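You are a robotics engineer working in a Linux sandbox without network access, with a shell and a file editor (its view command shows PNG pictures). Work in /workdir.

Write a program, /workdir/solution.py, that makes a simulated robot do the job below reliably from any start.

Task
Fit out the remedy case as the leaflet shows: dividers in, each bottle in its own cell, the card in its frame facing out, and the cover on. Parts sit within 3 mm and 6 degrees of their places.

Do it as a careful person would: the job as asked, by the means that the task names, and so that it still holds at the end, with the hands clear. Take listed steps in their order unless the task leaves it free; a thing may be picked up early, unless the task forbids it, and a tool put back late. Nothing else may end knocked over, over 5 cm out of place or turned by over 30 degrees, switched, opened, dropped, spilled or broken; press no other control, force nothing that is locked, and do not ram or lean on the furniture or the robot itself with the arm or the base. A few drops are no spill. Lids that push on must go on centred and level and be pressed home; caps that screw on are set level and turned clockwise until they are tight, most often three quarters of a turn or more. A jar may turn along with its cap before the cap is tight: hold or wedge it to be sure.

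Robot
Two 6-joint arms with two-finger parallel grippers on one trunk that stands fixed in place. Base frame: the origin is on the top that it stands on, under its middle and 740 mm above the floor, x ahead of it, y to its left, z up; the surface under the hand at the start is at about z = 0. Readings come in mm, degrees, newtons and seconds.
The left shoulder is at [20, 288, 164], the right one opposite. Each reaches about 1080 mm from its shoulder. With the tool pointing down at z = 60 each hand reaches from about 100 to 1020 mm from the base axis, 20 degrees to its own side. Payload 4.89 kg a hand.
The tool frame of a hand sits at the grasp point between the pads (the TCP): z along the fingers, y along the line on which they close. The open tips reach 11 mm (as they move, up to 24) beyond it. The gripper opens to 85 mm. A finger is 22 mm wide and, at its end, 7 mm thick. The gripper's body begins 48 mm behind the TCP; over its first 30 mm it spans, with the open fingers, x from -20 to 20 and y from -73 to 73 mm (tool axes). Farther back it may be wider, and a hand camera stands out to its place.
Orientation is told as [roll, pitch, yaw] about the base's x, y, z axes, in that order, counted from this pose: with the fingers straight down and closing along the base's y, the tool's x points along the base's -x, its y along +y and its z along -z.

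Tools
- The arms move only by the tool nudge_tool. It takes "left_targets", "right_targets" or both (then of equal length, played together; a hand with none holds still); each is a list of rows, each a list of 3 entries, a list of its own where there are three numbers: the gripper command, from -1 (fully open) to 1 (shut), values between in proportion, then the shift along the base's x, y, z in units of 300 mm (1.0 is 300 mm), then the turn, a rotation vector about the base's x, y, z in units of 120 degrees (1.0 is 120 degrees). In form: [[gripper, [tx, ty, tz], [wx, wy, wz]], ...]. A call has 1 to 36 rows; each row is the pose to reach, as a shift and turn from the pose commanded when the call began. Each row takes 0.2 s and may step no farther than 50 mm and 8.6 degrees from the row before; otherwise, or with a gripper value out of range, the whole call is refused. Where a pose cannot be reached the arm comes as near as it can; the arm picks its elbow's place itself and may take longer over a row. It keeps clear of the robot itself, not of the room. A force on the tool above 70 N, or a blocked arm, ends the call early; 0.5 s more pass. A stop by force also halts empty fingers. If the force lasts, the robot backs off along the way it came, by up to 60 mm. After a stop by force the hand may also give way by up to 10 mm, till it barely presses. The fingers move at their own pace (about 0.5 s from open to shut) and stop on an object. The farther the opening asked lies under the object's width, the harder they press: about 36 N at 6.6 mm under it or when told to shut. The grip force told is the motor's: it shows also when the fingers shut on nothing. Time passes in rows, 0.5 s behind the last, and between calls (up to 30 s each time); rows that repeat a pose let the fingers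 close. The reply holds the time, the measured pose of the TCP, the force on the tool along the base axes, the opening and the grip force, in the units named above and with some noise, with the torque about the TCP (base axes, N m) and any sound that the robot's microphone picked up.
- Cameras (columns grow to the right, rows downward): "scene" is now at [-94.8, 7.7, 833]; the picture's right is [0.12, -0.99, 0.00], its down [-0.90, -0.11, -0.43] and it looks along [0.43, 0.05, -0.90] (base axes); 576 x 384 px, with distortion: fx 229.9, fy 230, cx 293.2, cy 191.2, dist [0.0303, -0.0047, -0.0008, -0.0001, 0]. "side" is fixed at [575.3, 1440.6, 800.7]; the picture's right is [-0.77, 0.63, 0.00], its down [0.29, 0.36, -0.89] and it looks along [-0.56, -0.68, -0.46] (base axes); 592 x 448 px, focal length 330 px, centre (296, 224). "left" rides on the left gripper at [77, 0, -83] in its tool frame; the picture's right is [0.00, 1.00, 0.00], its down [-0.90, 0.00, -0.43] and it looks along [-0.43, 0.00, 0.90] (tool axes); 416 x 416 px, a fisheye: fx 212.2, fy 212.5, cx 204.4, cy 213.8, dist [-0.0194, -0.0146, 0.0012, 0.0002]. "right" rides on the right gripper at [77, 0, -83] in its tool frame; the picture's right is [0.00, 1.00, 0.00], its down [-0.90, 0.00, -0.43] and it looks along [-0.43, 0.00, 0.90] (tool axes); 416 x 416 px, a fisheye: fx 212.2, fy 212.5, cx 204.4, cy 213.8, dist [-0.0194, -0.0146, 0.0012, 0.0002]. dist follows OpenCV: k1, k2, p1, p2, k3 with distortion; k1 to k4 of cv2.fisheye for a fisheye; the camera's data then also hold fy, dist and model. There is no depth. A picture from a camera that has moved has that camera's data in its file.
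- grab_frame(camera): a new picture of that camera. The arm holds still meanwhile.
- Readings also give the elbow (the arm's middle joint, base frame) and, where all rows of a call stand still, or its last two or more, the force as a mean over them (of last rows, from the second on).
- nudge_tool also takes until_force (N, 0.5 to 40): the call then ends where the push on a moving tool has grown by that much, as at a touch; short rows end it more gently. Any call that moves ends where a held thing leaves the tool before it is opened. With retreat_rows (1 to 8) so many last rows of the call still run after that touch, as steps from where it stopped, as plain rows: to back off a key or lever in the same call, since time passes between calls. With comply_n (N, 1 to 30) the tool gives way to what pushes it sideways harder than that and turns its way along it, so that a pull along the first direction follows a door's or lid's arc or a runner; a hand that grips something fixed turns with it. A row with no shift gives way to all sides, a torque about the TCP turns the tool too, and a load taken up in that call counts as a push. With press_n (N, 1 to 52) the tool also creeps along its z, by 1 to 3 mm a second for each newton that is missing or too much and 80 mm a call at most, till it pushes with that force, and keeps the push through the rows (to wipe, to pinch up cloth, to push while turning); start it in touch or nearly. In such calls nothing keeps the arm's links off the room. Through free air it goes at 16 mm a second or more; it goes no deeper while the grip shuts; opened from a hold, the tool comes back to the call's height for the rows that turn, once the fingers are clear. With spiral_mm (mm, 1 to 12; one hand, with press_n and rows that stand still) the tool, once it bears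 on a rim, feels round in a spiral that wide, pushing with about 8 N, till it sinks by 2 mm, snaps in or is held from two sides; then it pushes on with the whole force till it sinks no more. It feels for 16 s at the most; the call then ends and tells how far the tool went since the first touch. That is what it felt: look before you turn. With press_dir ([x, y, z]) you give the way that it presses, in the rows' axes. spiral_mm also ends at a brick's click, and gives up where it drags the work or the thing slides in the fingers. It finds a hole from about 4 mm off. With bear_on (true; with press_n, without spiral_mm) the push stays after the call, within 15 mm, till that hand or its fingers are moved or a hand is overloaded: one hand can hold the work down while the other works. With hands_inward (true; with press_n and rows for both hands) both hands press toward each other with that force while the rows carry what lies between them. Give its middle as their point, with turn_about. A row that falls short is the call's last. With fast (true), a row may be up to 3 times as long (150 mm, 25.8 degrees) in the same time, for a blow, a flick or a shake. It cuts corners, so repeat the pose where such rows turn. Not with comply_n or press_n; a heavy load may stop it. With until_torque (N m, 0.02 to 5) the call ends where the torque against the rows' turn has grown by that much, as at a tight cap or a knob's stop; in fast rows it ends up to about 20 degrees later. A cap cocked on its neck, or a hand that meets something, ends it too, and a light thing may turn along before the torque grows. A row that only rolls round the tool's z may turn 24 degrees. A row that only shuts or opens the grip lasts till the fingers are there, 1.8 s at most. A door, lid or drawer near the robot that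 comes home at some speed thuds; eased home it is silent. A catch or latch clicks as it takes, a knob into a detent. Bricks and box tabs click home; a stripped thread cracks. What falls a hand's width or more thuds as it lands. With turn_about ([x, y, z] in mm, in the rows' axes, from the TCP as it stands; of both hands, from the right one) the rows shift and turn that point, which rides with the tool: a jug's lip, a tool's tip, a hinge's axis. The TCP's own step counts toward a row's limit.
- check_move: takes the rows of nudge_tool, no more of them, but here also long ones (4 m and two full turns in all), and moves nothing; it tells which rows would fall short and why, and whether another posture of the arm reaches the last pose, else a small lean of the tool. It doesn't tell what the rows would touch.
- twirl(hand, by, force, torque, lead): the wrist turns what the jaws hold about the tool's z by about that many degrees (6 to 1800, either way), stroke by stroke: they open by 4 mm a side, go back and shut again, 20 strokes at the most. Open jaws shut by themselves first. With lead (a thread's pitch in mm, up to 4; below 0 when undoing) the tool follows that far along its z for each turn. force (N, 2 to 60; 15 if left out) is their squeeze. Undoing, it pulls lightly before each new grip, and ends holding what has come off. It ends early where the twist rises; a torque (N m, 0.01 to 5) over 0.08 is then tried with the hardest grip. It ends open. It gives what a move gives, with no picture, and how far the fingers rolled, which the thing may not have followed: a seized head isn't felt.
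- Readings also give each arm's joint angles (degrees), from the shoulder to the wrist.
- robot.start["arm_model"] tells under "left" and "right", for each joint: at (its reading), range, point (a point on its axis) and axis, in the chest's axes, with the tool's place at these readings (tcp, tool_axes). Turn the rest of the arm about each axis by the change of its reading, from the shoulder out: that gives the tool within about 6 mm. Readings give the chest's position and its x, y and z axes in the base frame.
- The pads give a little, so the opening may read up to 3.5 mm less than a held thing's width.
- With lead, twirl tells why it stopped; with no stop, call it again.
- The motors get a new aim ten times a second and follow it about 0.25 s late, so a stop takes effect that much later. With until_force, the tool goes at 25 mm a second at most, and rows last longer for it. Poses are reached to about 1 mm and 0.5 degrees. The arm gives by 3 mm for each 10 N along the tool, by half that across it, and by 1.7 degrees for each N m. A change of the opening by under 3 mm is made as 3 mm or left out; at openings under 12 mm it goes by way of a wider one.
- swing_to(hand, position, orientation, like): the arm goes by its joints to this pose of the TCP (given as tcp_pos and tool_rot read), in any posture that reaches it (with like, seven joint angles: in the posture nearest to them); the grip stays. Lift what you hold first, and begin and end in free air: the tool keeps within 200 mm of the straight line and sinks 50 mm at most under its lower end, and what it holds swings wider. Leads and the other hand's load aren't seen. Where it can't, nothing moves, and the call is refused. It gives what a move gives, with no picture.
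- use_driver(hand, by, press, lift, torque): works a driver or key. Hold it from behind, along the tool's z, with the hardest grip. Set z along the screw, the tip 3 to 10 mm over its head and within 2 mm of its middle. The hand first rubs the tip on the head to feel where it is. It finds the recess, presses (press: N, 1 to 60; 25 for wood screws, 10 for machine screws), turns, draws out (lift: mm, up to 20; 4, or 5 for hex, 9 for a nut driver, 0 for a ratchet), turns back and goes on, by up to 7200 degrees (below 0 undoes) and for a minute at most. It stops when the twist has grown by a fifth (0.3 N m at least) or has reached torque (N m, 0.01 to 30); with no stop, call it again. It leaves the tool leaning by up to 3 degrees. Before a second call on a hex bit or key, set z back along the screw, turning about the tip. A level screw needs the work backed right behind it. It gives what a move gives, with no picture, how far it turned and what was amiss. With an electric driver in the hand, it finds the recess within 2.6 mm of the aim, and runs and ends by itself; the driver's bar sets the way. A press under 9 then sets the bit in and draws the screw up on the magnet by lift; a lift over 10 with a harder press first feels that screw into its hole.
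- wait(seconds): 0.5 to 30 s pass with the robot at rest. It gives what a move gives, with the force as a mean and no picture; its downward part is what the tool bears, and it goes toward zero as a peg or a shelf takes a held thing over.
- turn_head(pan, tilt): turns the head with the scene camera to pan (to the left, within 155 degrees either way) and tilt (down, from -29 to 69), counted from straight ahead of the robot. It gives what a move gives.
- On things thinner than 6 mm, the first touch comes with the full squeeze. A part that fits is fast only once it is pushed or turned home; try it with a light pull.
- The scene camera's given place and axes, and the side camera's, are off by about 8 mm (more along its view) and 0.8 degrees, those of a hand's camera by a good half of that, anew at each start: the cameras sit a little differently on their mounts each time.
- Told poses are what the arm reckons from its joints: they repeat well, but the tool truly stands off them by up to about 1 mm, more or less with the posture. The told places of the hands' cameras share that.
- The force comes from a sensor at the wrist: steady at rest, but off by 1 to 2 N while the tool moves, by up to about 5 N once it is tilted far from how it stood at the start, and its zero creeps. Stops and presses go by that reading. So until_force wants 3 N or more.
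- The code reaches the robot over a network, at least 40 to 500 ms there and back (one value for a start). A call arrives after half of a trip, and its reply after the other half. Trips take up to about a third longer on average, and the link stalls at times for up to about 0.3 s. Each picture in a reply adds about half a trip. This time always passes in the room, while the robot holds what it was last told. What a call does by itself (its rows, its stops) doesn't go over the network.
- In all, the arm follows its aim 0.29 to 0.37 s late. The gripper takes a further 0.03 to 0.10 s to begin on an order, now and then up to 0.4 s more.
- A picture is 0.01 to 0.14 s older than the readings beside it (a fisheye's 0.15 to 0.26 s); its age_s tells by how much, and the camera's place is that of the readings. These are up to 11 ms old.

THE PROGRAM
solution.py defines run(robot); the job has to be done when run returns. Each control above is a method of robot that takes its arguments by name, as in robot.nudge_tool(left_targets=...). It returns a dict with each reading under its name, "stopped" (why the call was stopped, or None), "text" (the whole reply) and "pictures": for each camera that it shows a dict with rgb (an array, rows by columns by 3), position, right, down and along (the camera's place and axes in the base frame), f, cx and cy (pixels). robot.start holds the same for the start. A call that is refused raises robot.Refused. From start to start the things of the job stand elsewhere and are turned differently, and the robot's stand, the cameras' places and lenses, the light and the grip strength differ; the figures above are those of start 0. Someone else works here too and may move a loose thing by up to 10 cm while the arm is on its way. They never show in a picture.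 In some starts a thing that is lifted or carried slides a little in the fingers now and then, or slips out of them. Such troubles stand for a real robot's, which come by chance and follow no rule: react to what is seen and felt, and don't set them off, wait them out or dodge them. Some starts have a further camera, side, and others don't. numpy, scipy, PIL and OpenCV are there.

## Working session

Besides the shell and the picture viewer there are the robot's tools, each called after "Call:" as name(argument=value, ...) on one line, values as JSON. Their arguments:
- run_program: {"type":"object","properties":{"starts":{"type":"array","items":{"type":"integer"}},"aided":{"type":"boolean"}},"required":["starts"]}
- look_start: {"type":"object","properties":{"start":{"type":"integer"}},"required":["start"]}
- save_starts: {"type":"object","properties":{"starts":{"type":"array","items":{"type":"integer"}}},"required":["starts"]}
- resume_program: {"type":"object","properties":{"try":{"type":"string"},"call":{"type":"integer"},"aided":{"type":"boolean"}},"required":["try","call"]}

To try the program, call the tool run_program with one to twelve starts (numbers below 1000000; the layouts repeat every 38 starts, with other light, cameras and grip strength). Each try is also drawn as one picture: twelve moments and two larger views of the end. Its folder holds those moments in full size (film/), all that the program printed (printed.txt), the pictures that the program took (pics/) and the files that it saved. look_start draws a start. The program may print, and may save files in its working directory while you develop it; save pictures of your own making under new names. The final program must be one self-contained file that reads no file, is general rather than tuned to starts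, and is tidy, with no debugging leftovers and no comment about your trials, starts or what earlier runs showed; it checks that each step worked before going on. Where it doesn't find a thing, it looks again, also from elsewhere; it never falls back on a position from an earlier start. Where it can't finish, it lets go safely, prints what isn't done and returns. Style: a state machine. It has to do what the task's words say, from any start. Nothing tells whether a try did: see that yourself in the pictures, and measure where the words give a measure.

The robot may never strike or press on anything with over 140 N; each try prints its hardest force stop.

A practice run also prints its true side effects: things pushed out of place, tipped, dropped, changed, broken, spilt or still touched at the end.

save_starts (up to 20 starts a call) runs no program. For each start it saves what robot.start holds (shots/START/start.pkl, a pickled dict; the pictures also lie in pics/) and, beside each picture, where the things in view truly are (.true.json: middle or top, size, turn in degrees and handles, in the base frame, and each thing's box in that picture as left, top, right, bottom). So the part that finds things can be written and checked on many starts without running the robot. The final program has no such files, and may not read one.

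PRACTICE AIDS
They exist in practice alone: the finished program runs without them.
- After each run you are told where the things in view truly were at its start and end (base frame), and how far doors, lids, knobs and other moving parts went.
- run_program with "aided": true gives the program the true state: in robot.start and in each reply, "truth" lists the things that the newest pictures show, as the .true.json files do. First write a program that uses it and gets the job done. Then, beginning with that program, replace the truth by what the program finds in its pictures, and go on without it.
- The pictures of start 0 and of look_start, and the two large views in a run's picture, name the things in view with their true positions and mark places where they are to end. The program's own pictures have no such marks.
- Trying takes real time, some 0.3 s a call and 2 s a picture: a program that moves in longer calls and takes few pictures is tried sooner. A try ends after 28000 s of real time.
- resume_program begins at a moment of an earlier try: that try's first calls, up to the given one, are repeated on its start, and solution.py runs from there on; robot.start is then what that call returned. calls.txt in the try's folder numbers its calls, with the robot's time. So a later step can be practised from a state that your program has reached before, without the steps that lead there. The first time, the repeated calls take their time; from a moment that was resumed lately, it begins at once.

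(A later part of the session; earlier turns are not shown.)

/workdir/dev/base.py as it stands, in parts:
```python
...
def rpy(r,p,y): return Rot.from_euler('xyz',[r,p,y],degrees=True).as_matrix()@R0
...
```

View /workdir/v/a.png

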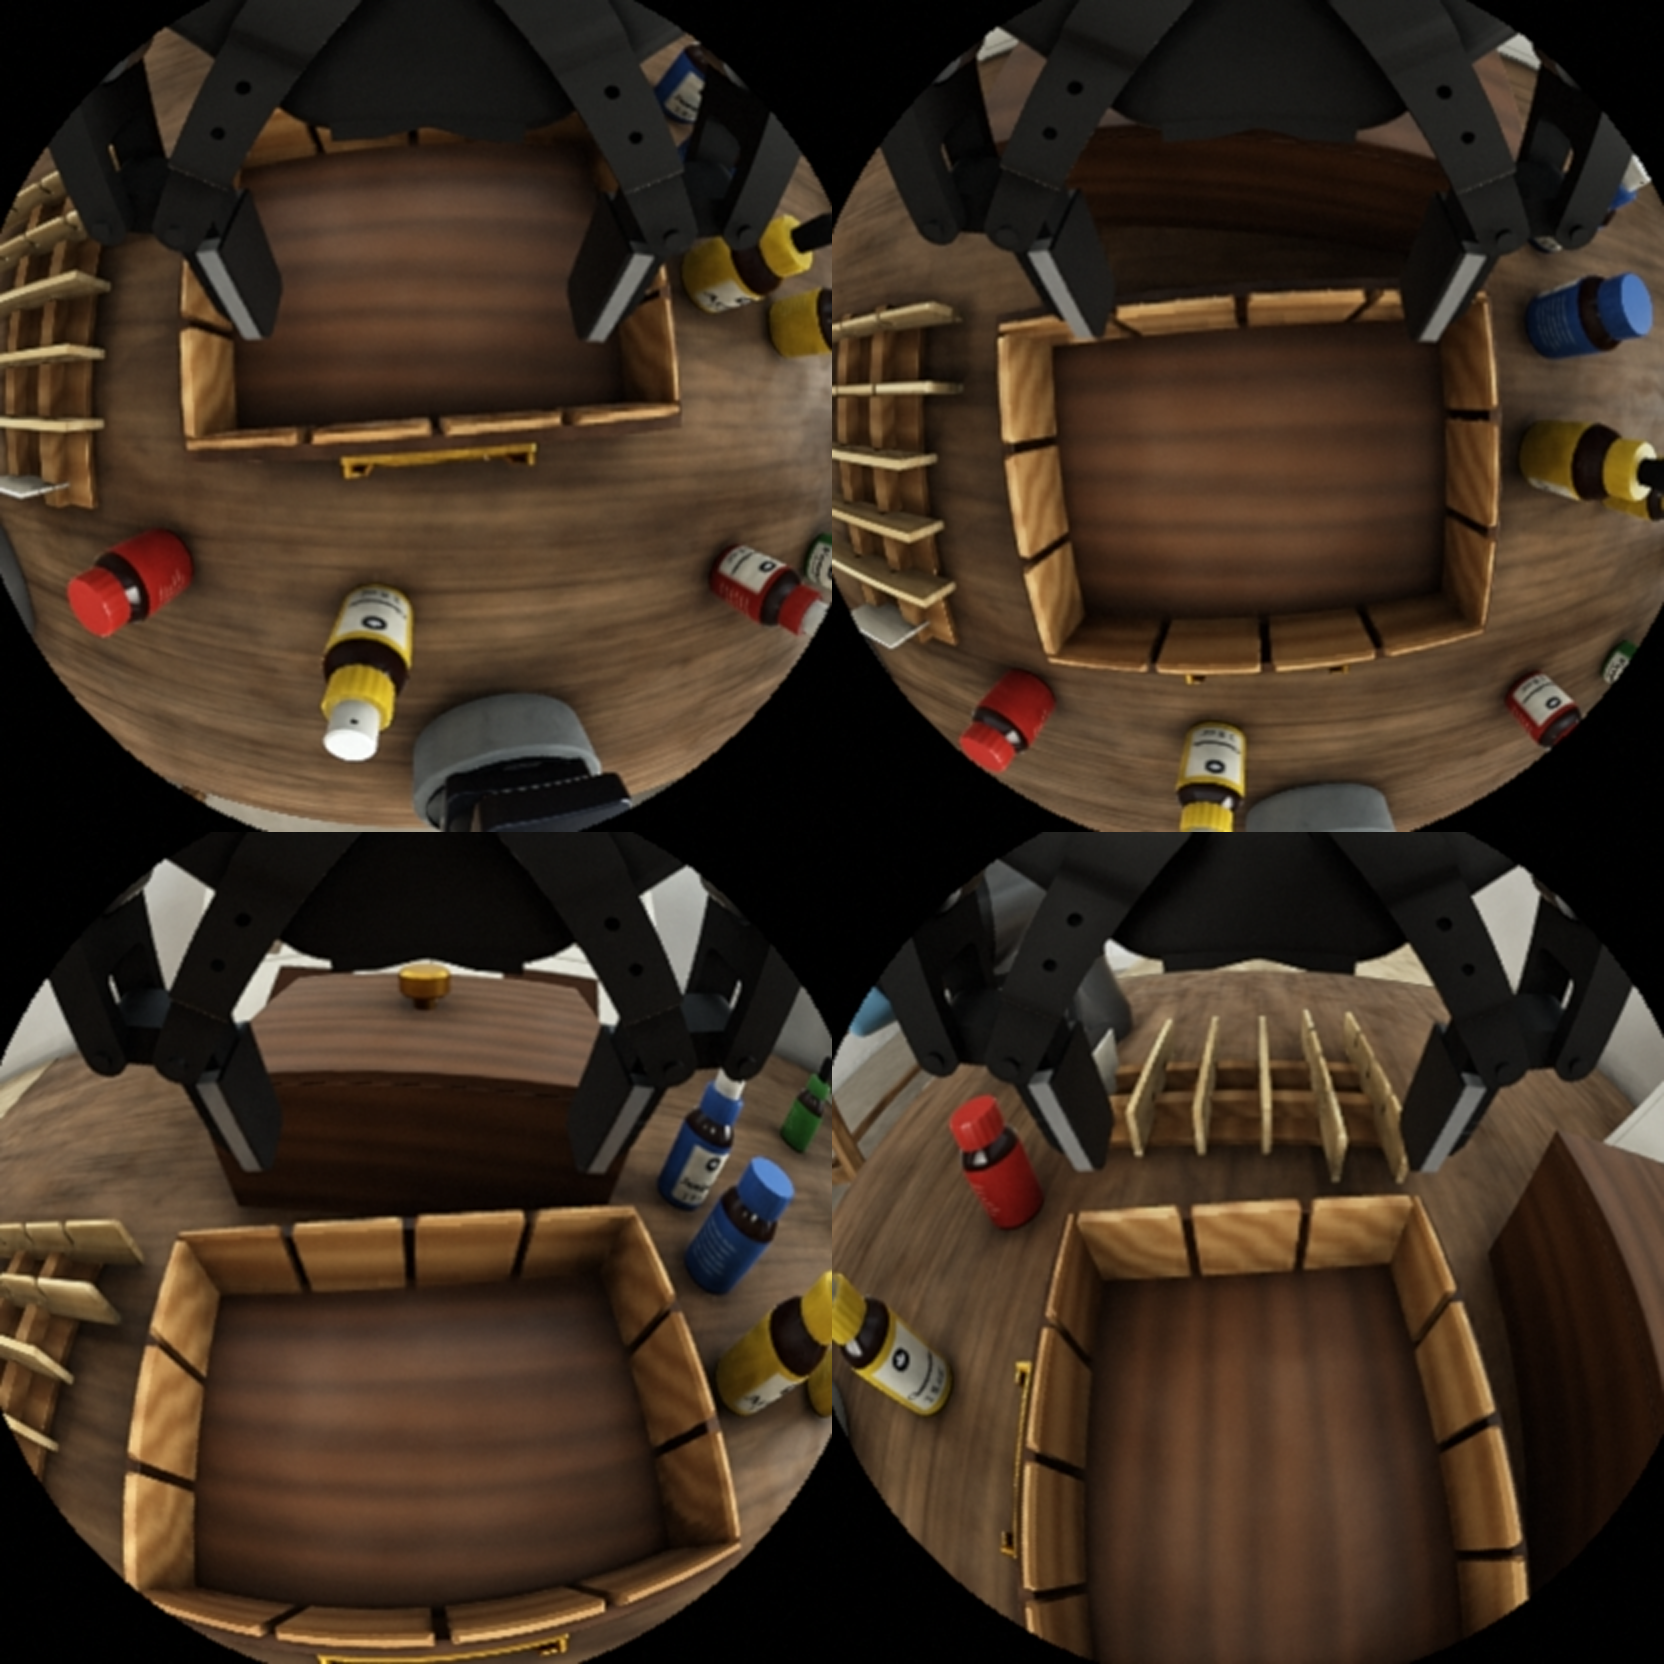

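View /workdir/v/b.png

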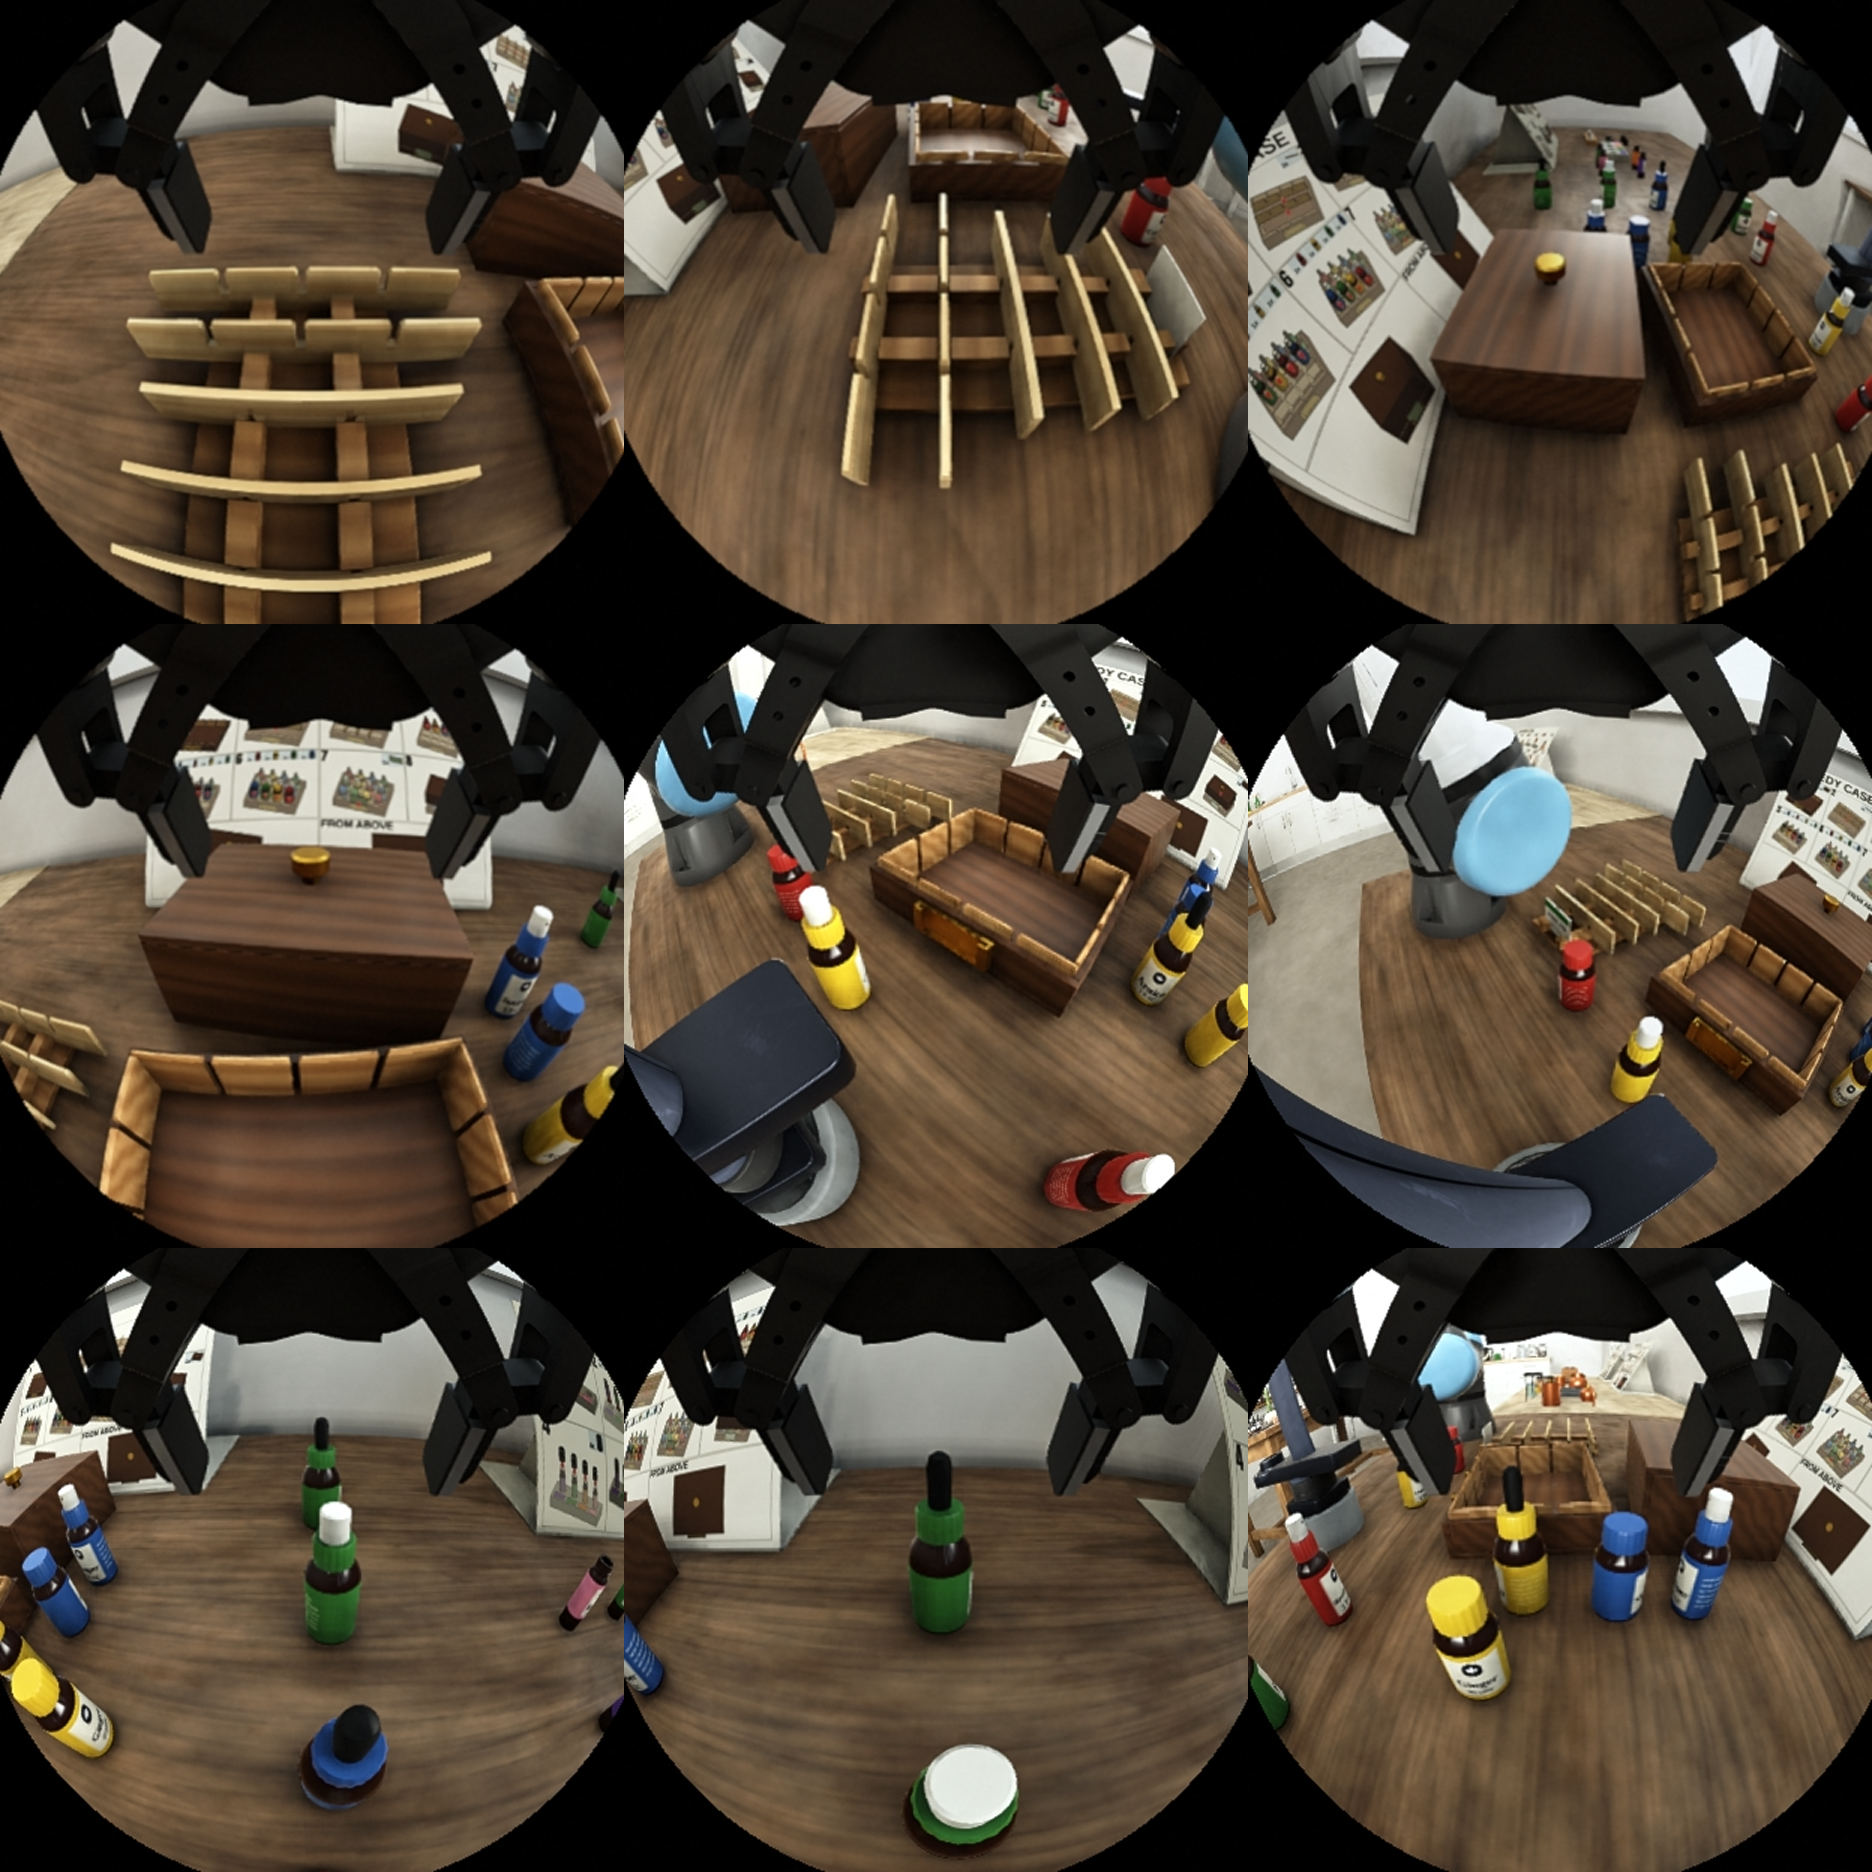

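```bash
cd /workdir; cat > dev/geo.py <<'EOF'
import numpy as np, cv2, pickle
from scipy.spatial.transform import Rotation as Rot
from scipy.optimize import least_squares
from PIL import Image
def load(f): return pickle.load(open(f,'rb'))
class V:
    def __init__(s,d,corr=None):
        s.d=d; s.rgb=d['rgb']; s.c0=np.array(d['position'],float)
        A=np.array([d['right'],d['down'],d['along']],float).T
        u,_,vt=np.linalg.svd(A); s.A0=u@vt
        s.f=np.array([d['f'],d.get('fy',d['f'])]); s.pp=np.array([d['cx'],d['cy']]); s.k=np.array(d['dist'])
        s.set(np.zeros(6) if corr is None else corr)
    def set(s,corr):
        s.c=s.c0+s.A0@corr[:3]; s.A=s.A0@Rot.from_rotvec(corr[3:6],degrees=True).as_matrix(); return s
    def proj(s,P):
        q=(np.asarray(P,float)-s.c)@s.A
        r=np.hypot(q[...,0],q[...,1])+1e-12; t=np.arctan2(r,q[...,2]); t2=t*t; k=s.k
        td=t*(1+t2*(k[0]+t2*(k[1]+t2*(k[2]+t2*k[3]))))
        return q[...,:2]*(td/r)[...,None]*s.f+s.pp
    def ray(s,uv):
        m=(np.asarray(uv,float)-s.pp)/s.f; td=np.linalg.norm(m,axis=-1)+1e-12; t=td.copy(); k=s.k
        for _ in range(12):
            t2=t*t; t=td/(1+t2*(k[0]+t2*(k[1]+t2*(k[2]+t2*k[3]))))
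        q=np.concatenate([m/td[...,None]*np.sin(t)[...,None],np.cos(t)[...,None]],-1)
        return q@s.A.T
    def hit(s,uv,z):
        d=s.ray(uv); return s.c+d*((z-s.c[2])/d[...,2])[...,None]
    def warp(s,o,ex,ey,w,h,interp=cv2.INTER_CUBIC):
        j,i=np.meshgrid(np.arange(w),np.arange(h))
        uv=s.proj(np.array(o)+j[...,None]*np.array(ex)+i[...,None]*np.array(ey)).astype(np.float32)
        return cv2.remap(s.rgb,uv[...,0],uv[...,1],interp)
def save(im,f): Image.fromarray(np.ascontiguousarray(im)).save(f)
def tile(ims,cols):
    ims=[i if i.ndim==3 else np.dstack([i]*3) for i in ims]
    h=max(i.shape[0] for i in ims); w=max(i.shape[1] for i in ims)
    M=np.zeros((h*((len(ims)+cols-1)//cols),w*cols,3),np.uint8)
    for j,i in enumerate(ims): M[(j//cols)*h:(j//cols)*h+i.shape[0],(j%cols)*w:(j%cols)*w+i.shape[1]]=i
    return M
EOF
cat > dev/t1.py <<'EOF'
from geo import *
from base import rpy
np.set_printoptions(precision=3,suppress=True,linewidth=200)
for s in range(0,38,3):
    d=load(f'../shots/{s}/start.pkl')
    for h in('left','right'):
        v=V(d['pictures'][h]); R=rpy(*d[h+'_tool_rot']); p=np.array(d[h+'_tcp_pos'])
        print(s,h,R.T@(v.c-p),(R.T@v.A)[:,2],(R.T@v.A)[:,0],d['pictures'][h]['dist'])
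EOF
cd dev; python3 t1.py; python3 -c "import cv2,scipy,numpy;print(cv2.__version__,scipy.__version__,numpy.__version__, hasattr(cv2,'SIFT_create'))"; python3 -c "import matplotlib" ; python3 -c "import numba"; python3 -c "import torch"; python3 -c "import mujoco"
```

```text
0 left [ 76.398   1.188 -83.202] [-0.431 -0.     0.902] [-0.002  1.    -0.   ] [-0.019 -0.015  0.001  0.   ]
0 right [ 77.413   0.092 -82.271] [-0.431 -0.001  0.903] [-0.001  1.     0.001] [-0.019 -0.015  0.001  0.   ]
3 left [ 76.1  -0.9 -83.2] [-0.431  0.001  0.902] [ 0.001  1.    -0.   ] [-0.019 -0.015  0.001  0.   ]
3 right [ 76.1   0.1 -82.1] [-0.432 -0.     0.902] [0.001 1.    0.001] [-0.019 -0.015  0.001  0.   ]
6 left [ 78.8   1.2 -82.4] [-0.43  -0.001  0.903] [-0.002  1.     0.   ] [-0.019 -0.015  0.001  0.   ]
6 right [ 77.3   0.4 -82.1] [-0.43  -0.002  0.903] [-0.002  1.     0.001] [-0.019 -0.015  0.001  0.   ]
9 left [ 76.844   0.734 -83.166] [-0.428 -0.     0.904] [-0.001  1.     0.   ] [-0.019 -0.015  0.001  0.   ]
9 right [ 77.     0.09 -82.5 ] [-0.429 -0.     0.903] [-0.001  1.     0.   ] [-0.019 -0.015  0.001  0.   ]
12 left [ 75.9  -0.7 -83.1] [-0.429  0.002  0.903] [ 0.     1.    -0.002] [-0.019 -0.015  0.001  0.   ]
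12 right [ 76.6   0.3 -82.1] [-0.43   0.002  0.903] [ 0.001  1.    -0.002] [-0.019 -0.015  0.001  0.   ]
15 left [ 77.899   0.736 -82.9  ] [-0.429 -0.001  0.903] [-0.001  1.     0.001] [-0.019 -0.015  0.001  0.   ]
15 right [ 77.401  -0.565 -82.3  ] [-0.429 -0.001  0.903] [-0.001  1.     0.001] [-0.019 -0.015  0.001  0.   ]
18 left [ 78.2    -0.555 -83.001] [-0.432 -0.     0.902] [0.001 1.    0.001] [-0.019 -0.015  0.001  0.   ]
18 right [ 76.5  -0.5 -82.1] [-0.432  0.001  0.902] [ 0.001  1.    -0.   ] [-0.019 -0.015  0.001  0.   ]
21 left [ 77.9   0.5 -82.9] [-0.431 -0.     0.903] [0.001 1.    0.   ] [-0.019 -0.015  0.001  0.   ]
21 right [ 76.8  -0.5 -82.4] [-0.43   0.     0.903] [ 0.001  1.    -0.   ] [-0.019 -0.015  0.001  0.   ]
24 left [ 76.8   0.9 -83.1] [-0.431  0.001  0.903] [0.002 1.    0.   ] [-0.019 -0.015  0.001  0.   ]
24 right [ 77.244   0.144 -82.365] [-0.43   0.001  0.903] [0.002 1.    0.   ] [-0.019 -0.015  0.001  0.   ]
27 left [ 75.8    -0.068 -83.1  ] [-0.429 -0.002  0.903] [-0.002  1.     0.001] [-0.019 -0.015  0.001  0.   ]
27 right [ 76.699   0.434 -82.3  ] [-0.429 -0.002  0.903] [-0.002  1.     0.001] [-0.019 -0.015  0.001  0.   ]
30 left [ 77.3   0.8 -83.1] [-0.43   0.     0.903] [-0.001  1.    -0.001] [-0.019 -0.015  0.001  0.   ]
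30 right [ 77.243  -0.191 -82.266] [-0.43   0.001  0.903] [-0.     1.    -0.001] [-0.019 -0.015  0.001  0.   ]
33 left [ 77.899   0.536 -83.3  ] [-0.43   0.002  0.903] [ 0.002  1.    -0.001] [-0.019 -0.015  0.001  0.   ]
33 right [ 77.201  -0.465 -82.2  ] [-0.431  0.002  0.902] [ 0.002  1.    -0.001] [-0.019 -0.015  0.001  0.   ]
36 left [ 76.7    -1.045 -83.198] [-0.429 -0.001  0.903] [-0.     1.     0.001] [-0.019 -0.015  0.001  0.   ]
36 right [ 76.5   0.1 -82.4] [-0.43  -0.001  0.903] [-0.     1.     0.001] [-0.019 -0.015  0.001  0.   ]
4.12.0 1.16.1 2.3.5 TrueTraceback (most recent call last):
  File "<string>", line 1, in <module>
    import matplotlib
ModuleNotFoundError: No module named 'matplotlib'
Traceback (most recent call last):
  File "<string>", line 1, in <module>
    import numba
ModuleNotFoundError: No module named 'numba'
Traceback (most recent call last):
  File "<string>", line 1, in <module>
    import torch
ModuleNotFoundError: No module named 'torch'
```

```bash
cd /workdir/dev; cat > t2.py <<'EOF'
from geo import *
from base import rpy
import re,glob
np.set_printoptions(precision=2,suppress=True,linewidth=200)
L=[l for l in open('../runs/005_start0/printed.txt') if '->' in l]
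P=[]
for l in L:
    m=re.findall(r'\[([^\]]*)\]',l); P.append((np.array(eval('['+m[1]+']')),np.array(eval('['+m[2]+']'))))
for f in sorted(glob.glob('../runs/005_start0/*.pkl')):
    v=V(load(f))
    best=min(P,key=lambda q:np.linalg.norm(q[0]+rpy(*q[1])@[77,0,-83]-v.c))
    R=rpy(*best[1]); 
    print(f[-12:],best[0],best[1],'tool',R.T@(v.c-best[0]),'base',v.c-best[0]-R@[77,0,-82.6],(R.T@v.A)[:,2]*57.3,(R.T@v.A)[:,0]*57.3)
EOF
python3 t2.py
```

```text
rt0/bot0.pkl [ 324.1 -307.5  133.3] [ -0.3 -25.    0.3] tool [ 77.33   0.52 -82.85] base [-0.41  0.52  0.08] [-24.68  -0.06  51.71] [-0.03 57.3   0.05]
rt0/bot1.pkl [ 444.2 -309.8  113. ] [  0.4 -29.4  -0.2] tool [ 77.62   0.3  -82.65] base [-0.57  0.3  -0.26] [-24.8   -0.11  51.65] [-0.08 57.3   0.08]
rt0/bot2.pkl [ 299.8 -165.6  130.8] [  0.2 -29.7  89.9] tool [ 76.93   0.5  -82.1 ] base [-0.5   0.31 -0.4 ] [-24.63  -0.1   51.74] [-0.05 57.3   0.09]
t0/card0.pkl [ 51.3  84.2 219.4] [  0.1 -29.   58.7] tool [ 77.16   0.08 -82.56] base [-0.13 -0.06 -0.11] [-24.65  -0.02  51.73] [ 0.   57.3   0.02]
0/case00.pkl [291.4  45.6 242.4] [ 0.2 25.5  0. ] tool [ 76.82   1.29 -83.23] base [0.44 1.29 0.5 ] [-24.7   -0.01  51.7 ] [-0.03 57.3   0.  ]
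0/case01.pkl [194.2  45.8 235.8] [-0.2  0.4  0. ] tool [ 76.48   0.91 -82.97] base [0.52 0.91 0.36] [-24.71  -0.01  51.7 ] [-0.08 57.3  -0.02]
0/case02.pkl [225.5  -9.2 235.5] [ 0.1  0.5 60. ] tool [ 75.83   0.43 -83.04] base [0.21 1.23 0.43] [-24.65  -0.13  51.72] [-0.1  57.3   0.09]
0/case03.pkl [288.5  -9.3 235.6] [  0.3   0.5 120. ] tool [ 75.75  -0.71 -83.25] base [-0.01  1.44  0.63] [-24.57  -0.02  51.76] [-0.05 57.3   0.  ]
0/case04.pkl [225.7 100.3 236.2] [ -0.1   0.4 -60.1] tool [ 77.62   0.89 -83.26] base [0.47 0.98 0.66] [-24.67   0.03  51.72] [-0.04 57.3  -0.05]
0/case05.pkl [258.3  51.1 244.4] [   0.2   15.6 -100.1] tool [ 77.67  -0.23 -82.87] base [-0.13  0.6   0.44] [-24.72   0.1   51.69] [ 0.04 57.3  -0.09]
0/case06.pkl [257.4  79.8 152.1] [ 0.1 25.5 90.1] tool [ 76.19  -0.4  -83.32] base [0.4  1.04 0.3 ] [-24.57  -0.18  51.76] [-51.76  -0.11 -24.57]
0/case07.pkl [257.4  79.8 152.1] [ 0.1 25.5 90.1] tool [ 75.96  -0.2  -83.53] base [0.2  1.34 0.4 ] [-24.6   -0.03  51.75] [-0.08 57.3  -0.01]
0/close0.pkl [234.3  45.9  75.3] [-0.1 25.5  0.1] tool [ 76.68   0.91 -83.19] base [0.54 0.92 0.4 ] [-24.68  -0.09  51.71] [-0.04 57.3   0.08]
0/close1.pkl [324.1  46.1  75.1] [-0.2 25.5  0.1] tool [ 76.86   0.77 -83.33] base [0.44 0.77 0.6 ] [-24.68   0.01  51.71] [-0.03 57.3  -0.03]
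0/close2.pkl [319.4  45.9  95.7] [  0.2 -14.4  -0.1] tool [ 76.5    0.93 -83.24] base [0.32 0.92 0.74] [-24.69  -0.05  51.71] [-0.09 57.3   0.02]
0/close3.pkl [257.5 119.4  95.9] [  0.  -14.5  89.9] tool [ 75.83  -0.56 -83.03] base [0.57 1.03 0.71] [-24.64  -0.05  51.73] [ 0.02 57.3   0.07]
0/close4.pkl [257.1  79.5  75. ] [ 0.2 25.6 89.9] tool [ 75.97  -0.47 -83.36] base [0.47 1.25 0.24] [-24.65   0.    51.73] [-0.06 57.3  -0.03]
0/cover0.pkl [430.2 164.9 199.7] [  0.3 -24.6 -90. ] tool [ 77.5   -0.16 -83.44] base [-0.17  0.8   0.55] [-24.66   0.07  51.72] [-0.03 57.3  -0.09]
0/cover1.pkl [349.3  40.1 147. ] [  0.2 -29.8   0.2] tool [ 76.73   0.77 -83.12] base [-0.03  0.76  0.59] [-24.69  -0.03  51.71] [-0.02 57.3   0.03]
0/frame0.pkl [136.    2.7 140.8] [  0.2 -19.4  44.9] tool [ 77.27   0.25 -82.45] base [-0.32  0.04 -0.23] [-24.69  -0.03  51.71] [-0.03 57.3   0.02]
t0/rack0.pkl [304.3 271.6  90.9] [ -0.1 -17.4  -0.2] tool [ 76.88   1.11 -83.09] base [-0.02  1.11  0.51] [-24.67  -0.06  51.72] [-0.08 57.3   0.03]
t0/rack1.pkl [304.3 271.6  90.9] [ -0.1 -17.4  -0.2] tool [ 77.     1.11 -83.03] base [-0.12  1.11  0.41] [-24.65  -0.05  51.73] [-0.08 57.3   0.02]
t0/rack2.pkl [299.5 293.3  91.1] [  0.5 -14.5 -90. ] tool [ 77.62   0.53 -83.29] base [0.52 0.77 0.51] [-24.64  -0.05  51.73] [-0.07 57.3   0.03]
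```

```bash
cd /workdir/dev; cat > t3.py <<'EOF'
from geo import *
import glob,itertools
np.set_printoptions(precision=2,suppress=True,linewidth=200)
fs=sorted(glob.glob('../runs/005_start0/case*.pkl'))+sorted(glob.glob('../runs/005_start0/close*.pkl'))+sorted(glob.glob('../runs/004_start0/top*.pkl'))+sorted(glob.glob('../runs/004_start0/leaf*.pkl'))+sorted(glob.glob('../runs/005_start0/cover*.pkl'))+['../runs/005_start0/rack0.pkl','../runs/005_start0/rack2.pkl']
vs=[V(load(f)) for f in fs]
stack=np.array([cv2.cvtColor(v.rgb,cv2.COLOR_RGB2GRAY) for v in vs]).astype(float)
static=(np.percentile(stack,90,axis=0)-np.percentile(stack,10,axis=0)<32)&(np.median(stack,0)<70)|(stack.max(0)<12)
static=cv2.morphologyEx(static.astype(np.uint8),cv2.MORPH_CLOSE,np.ones((9,9),np.uint8))
mask=255-cv2.dilate(static,np.ones((9,9),np.uint8))*255
save(mask,'../v/mask.png')
sift=cv2.SIFT_create(contrastThreshold=0.01,enable_precise_upscale=True)
K=[]
for v in vs:
    g=cv2.cvtColor(v.rgb,cv2.COLOR_RGB2GRAY)
    k,d=sift.detectAndCompute(g,mask); K.append((np.array([a.pt for a in k]),d))
M=[]
bf=cv2.BFMatcher()
def tri(v1,v2,a,b):
    d1=v1.ray(a); d2=v2.ray(b); n=np.cross(d1,d2); nn=np.linalg.norm(n,axis=1); w=v2.c-v1.c
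    t1=np.einsum('ij,ij->i',np.cross(w,d2),n)/nn**2; t2=np.einsum('ij,ij->i',np.cross(w,d1),n)/nn**2
    gap=n@w/nn
    return gap/np.hypot(t1,t2)*212,(v1.c+d1*t1[:,None]+v2.c+d2*t2[:,None])/2,t1,t2
for i,j in itertools.combinations(range(len(vs)),2):
    if np.linalg.norm(vs[i].c-vs[j].c)<30: continue
    m=[a for a,b in bf.knnMatch(K[i][1],K[j][1],k=2) if a.distance<0.7*b.distance]
    if len(m)<5: continue
    a=K[i][0][[x.queryIdx for x in m]]; b=K[j][0][[x.trainIdx for x in m]]
    e,P,t1,t2=tri(vs[i],vs[j],a,b)
    ok=(abs(e)<8)&(t1>50)&(t2>50)&(t1<700)&(P[:,2]>-30)
    if ok.sum()>4: M.append((i,j,a[ok],b[ok]))
print(sum(len(m[2]) for m in M),len(M))
def res(x):
    for v in vs: v.set(x)
    return np.concatenate([tri(vs[i],vs[j],a,b)[0] for i,j,a,b in M])
r=least_squares(res,np.zeros(6),loss='soft_l1',f_scale=0.5)
r=least_squares(res,r.x,loss='cauchy',f_scale=0.3)
print(r.x,np.median(abs(r.fun)),np.median(abs(res(np.zeros(6)))), np.sqrt(np.diag(np.linalg.inv(r.jac.T@r.jac)))*0.3)
res(r.x)
P=np.concatenate([tri(vs[i],vs[j],a,b)[1][abs(tri(vs[i],vs[j],a,b)[0])<0.5] for i,j,a,b in M])
z=P[:,2]; print(np.histogram(z,np.arange(-6,14,1.)))
np.save('corr0L.npy',r.x)
EOF
python3 t3.py
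```

```text
8616 177
[ 1.05  3.62  1.9   0.28 -0.08 -0.28] 0.31997448764293096 0.6013653296226393 [0.05 0.05 0.07 0.01 0.01 0.01]
(array([ 68,  97, 166, 254, 313, 521, 538, 342, 227, 170, 119,  97, 100, 107,  99,  96,  55,  60,  46]), array([-6., -5., -4., -3., -2., -1.,  0.,  1.,  2.,  3.,  4.,  5.,  6.,  7.,  8.,  9., 10., 11., 12., 13.]))
```

```bash
cd /workdir/dev; cat >> geo.py <<'EOF'
def gridwarp(v,o,ex,ey,xr,yr,s=5,step=10,gain=1.0):
    """picture of the plane o + a*ex + b*ey, a to the right, b upward"""
    o,ex,ey=map(lambda a:np.array(a,float),(o,ex,ey))
    im=v.warp(o+ex*xr[0]+ey*yr[1],ex/s,-ey/s,int((xr[1]-xr[0])*s)+1,int((yr[1]-yr[0])*s)+1)
    im=np.clip(255*(im/255.)**(1/gain),0,255).astype(np.uint8)
    for a in range(int(np.ceil(xr[0]/step))*step,int(xr[1])+1,step):
        x=int(round((a-xr[0])*s)); cv2.putText(im,str(a),(x-8,12),0,0.35,(0,255,255))
        for b in range(int(np.ceil(yr[0]/step))*step,int(yr[1])+1,step):
            y=int(round((yr[1]-b)*s)); cv2.drawMarker(im,(x,y),(0,255,255),cv2.MARKER_CROSS,5)
    for b in range(int(np.ceil(yr[0]/step))*step,int(yr[1])+1,step):
        cv2.putText(im,str(b),(0,int(round((yr[1]-b)*s))+4),0,0.35,(0,255,255))
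    return im
EOF
cat > t4.py <<'EOF'
from geo import *
c=np.load('corr0L.npy')
a=np.radians(-86); ex=np.array([np.cos(a),np.sin(a),0]); ey=np.array([-np.sin(a),np.cos(a),0]); ez=np.array([0,0,1.])
o=np.array([257,46,0])+ey*4
ims=[gridwarp(V(load(f'../runs/005_start0/{n}.pkl'),c),o+ez*48,ex,ey,(-105,105),(-90,85),s=4.5) for n in ['close1','close4','close2','close0']]
save(tile(ims,2),'../v/a.png')
EOF
python3 t4.py
```

```text
(no output)
```

View /workdir/v/a.png

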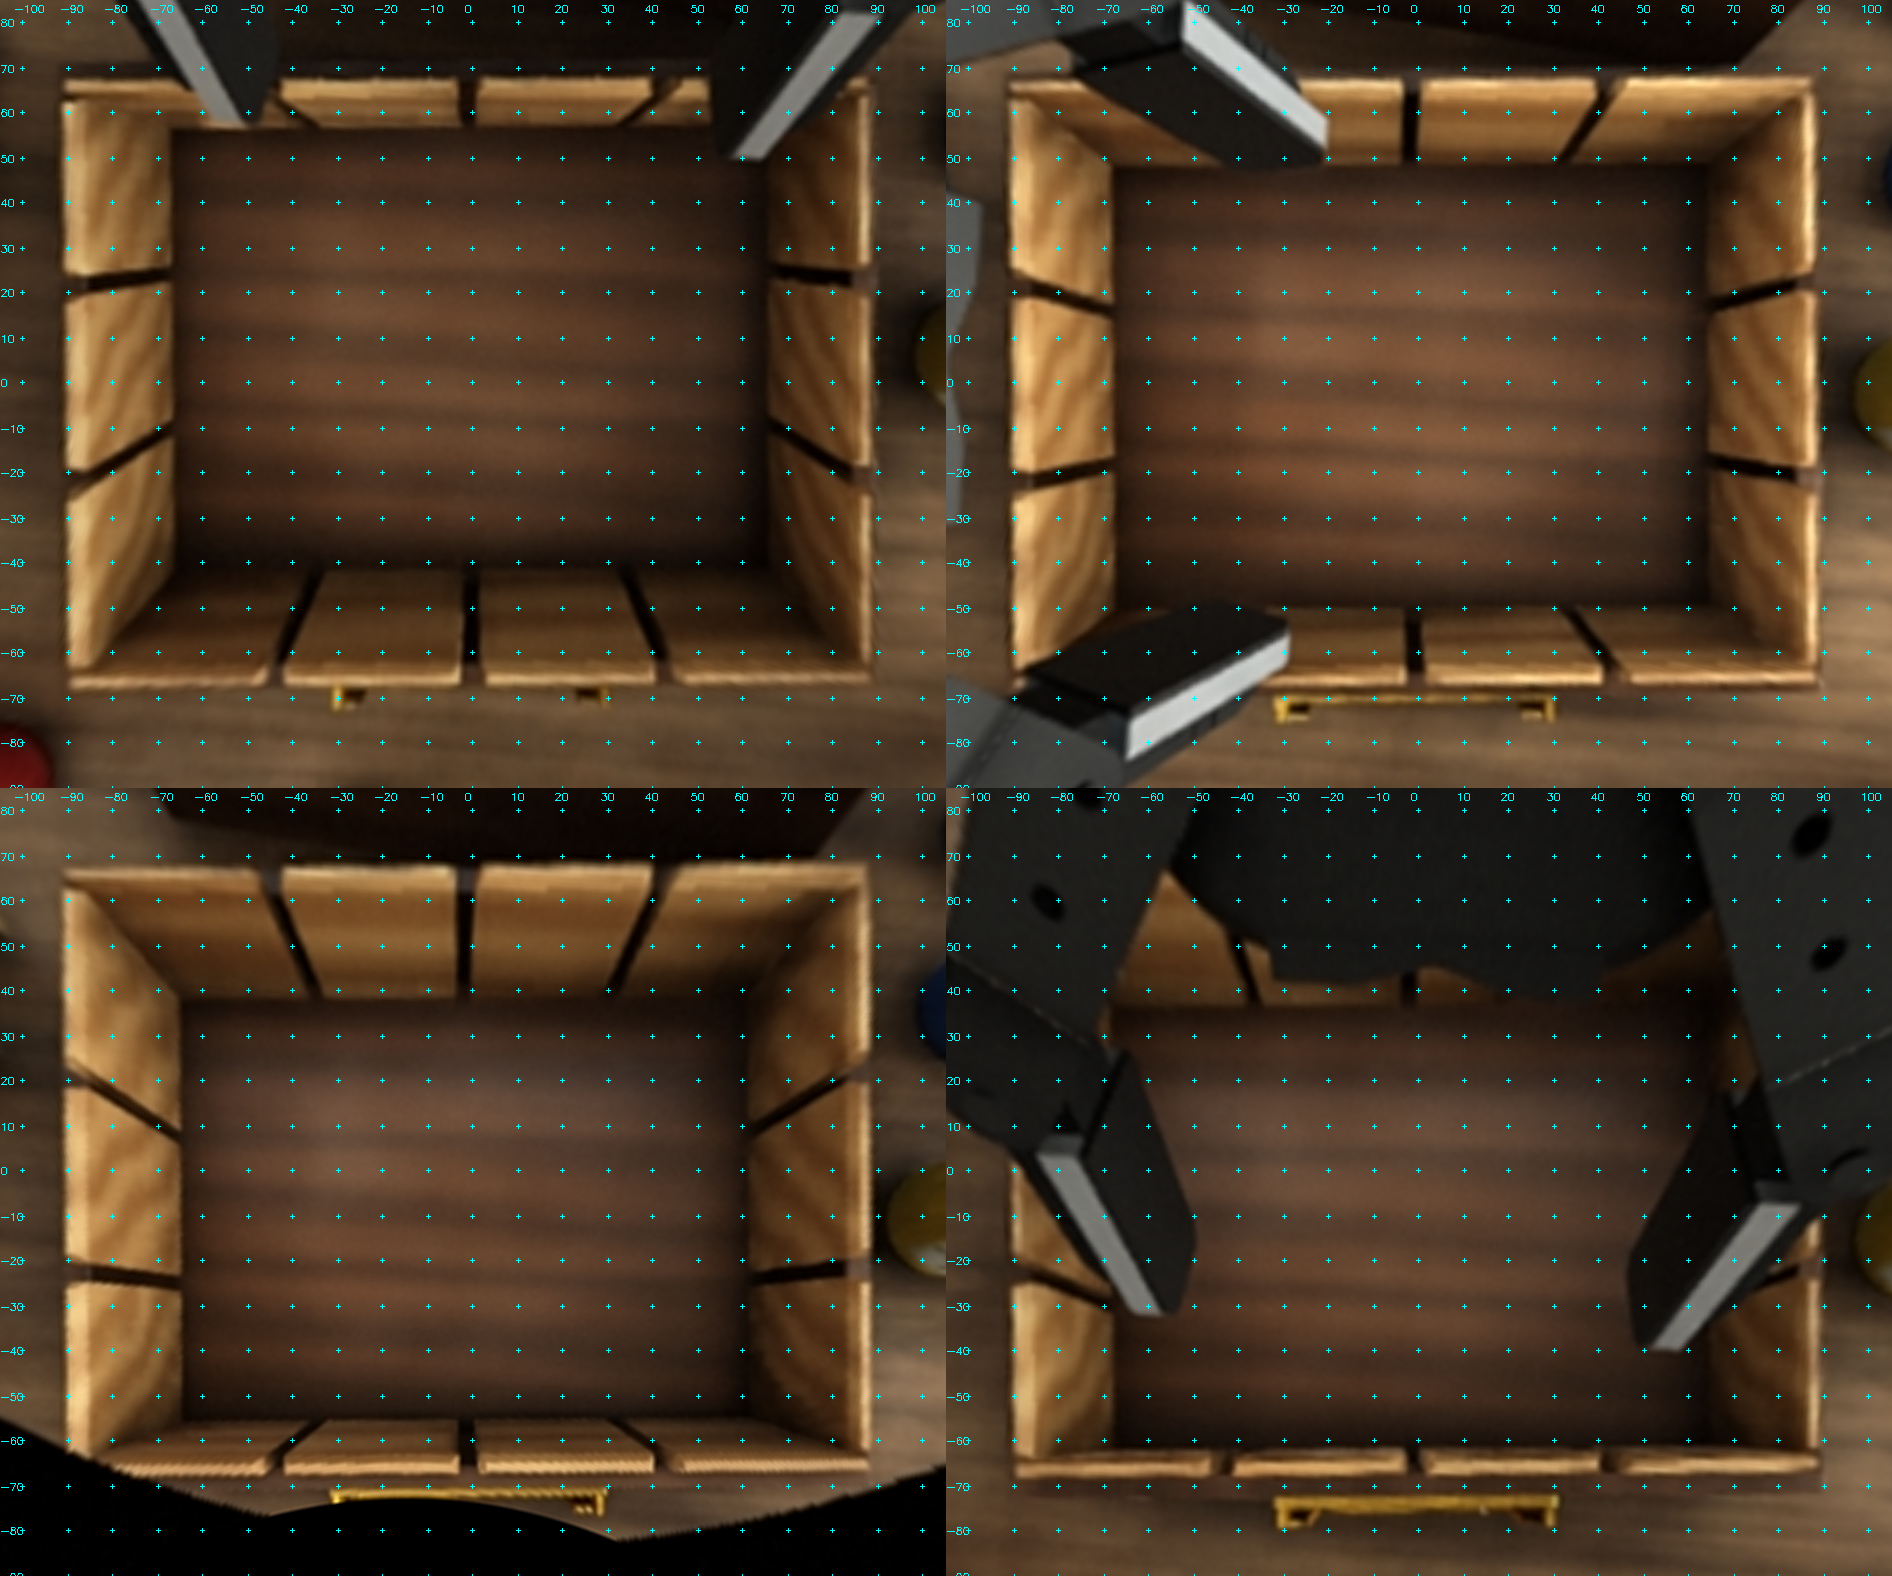

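```bash
cd /workdir/dev; cat > t4.py <<'EOF'
from geo import *
c=np.load('corr0L.npy')
a=np.radians(-85.7); ex=np.array([np.cos(a),np.sin(a),0]); ey=np.array([-np.sin(a),np.cos(a),0]); ez=np.array([0,0,1.])
o=np.array([257,46,0])+ey*4.2-ex*1.0
L=lambda n:V(load(f'../runs/005_start0/{n}.pkl'),c)
ims=[gridwarp(L('close2'),o+ey*64,ex,ez,(-100,100),(-5,60),s=4.5),
gridwarp(L('close3'),o-ex*86,ey,ez,(-100,100),(-5,60),s=4.5),
gridwarp(L('rack2'),o-ex*96,-ey,ez,(-100,100),(-5,60),s=4.5,gain=1.6),
gridwarp(L('cover0'),o-ex*96,-ey,ez,(-100,100),(-5,60),s=4.5,gain=1.6),
gridwarp(L('rack0'),[297,280,0],[0,-1,0],ez,(-100,100),(-5,60),s=4.5),
gridwarp(L('rack0'),[261,280,0],[0,-1,0],ez,(-100,100),(-5,60),s=4.5),
gridwarp(V(load('../runs/005_start0/frame0.pkl')),o-ey*79,ex,ez,(-100,100),(-5,60),s=4.5,gain=1.5),
gridwarp(L('rack2'),[155,280,0],[0,-1,0],ez,(-100,100),(-5,60),s=4.5),
]
save(tile(ims,2),'../v/a.png')
ims=[gridwarp(L(n),o+ez*z,ex,ey,(-40,40),(-90,-60),s=11,step=5) for z in (40,38) for n in ['close0','close4','close3','close2']]
save(tile(ims,2),'../v/b.png')
EOF
python3 t4.py
```

```text
(no output)
```

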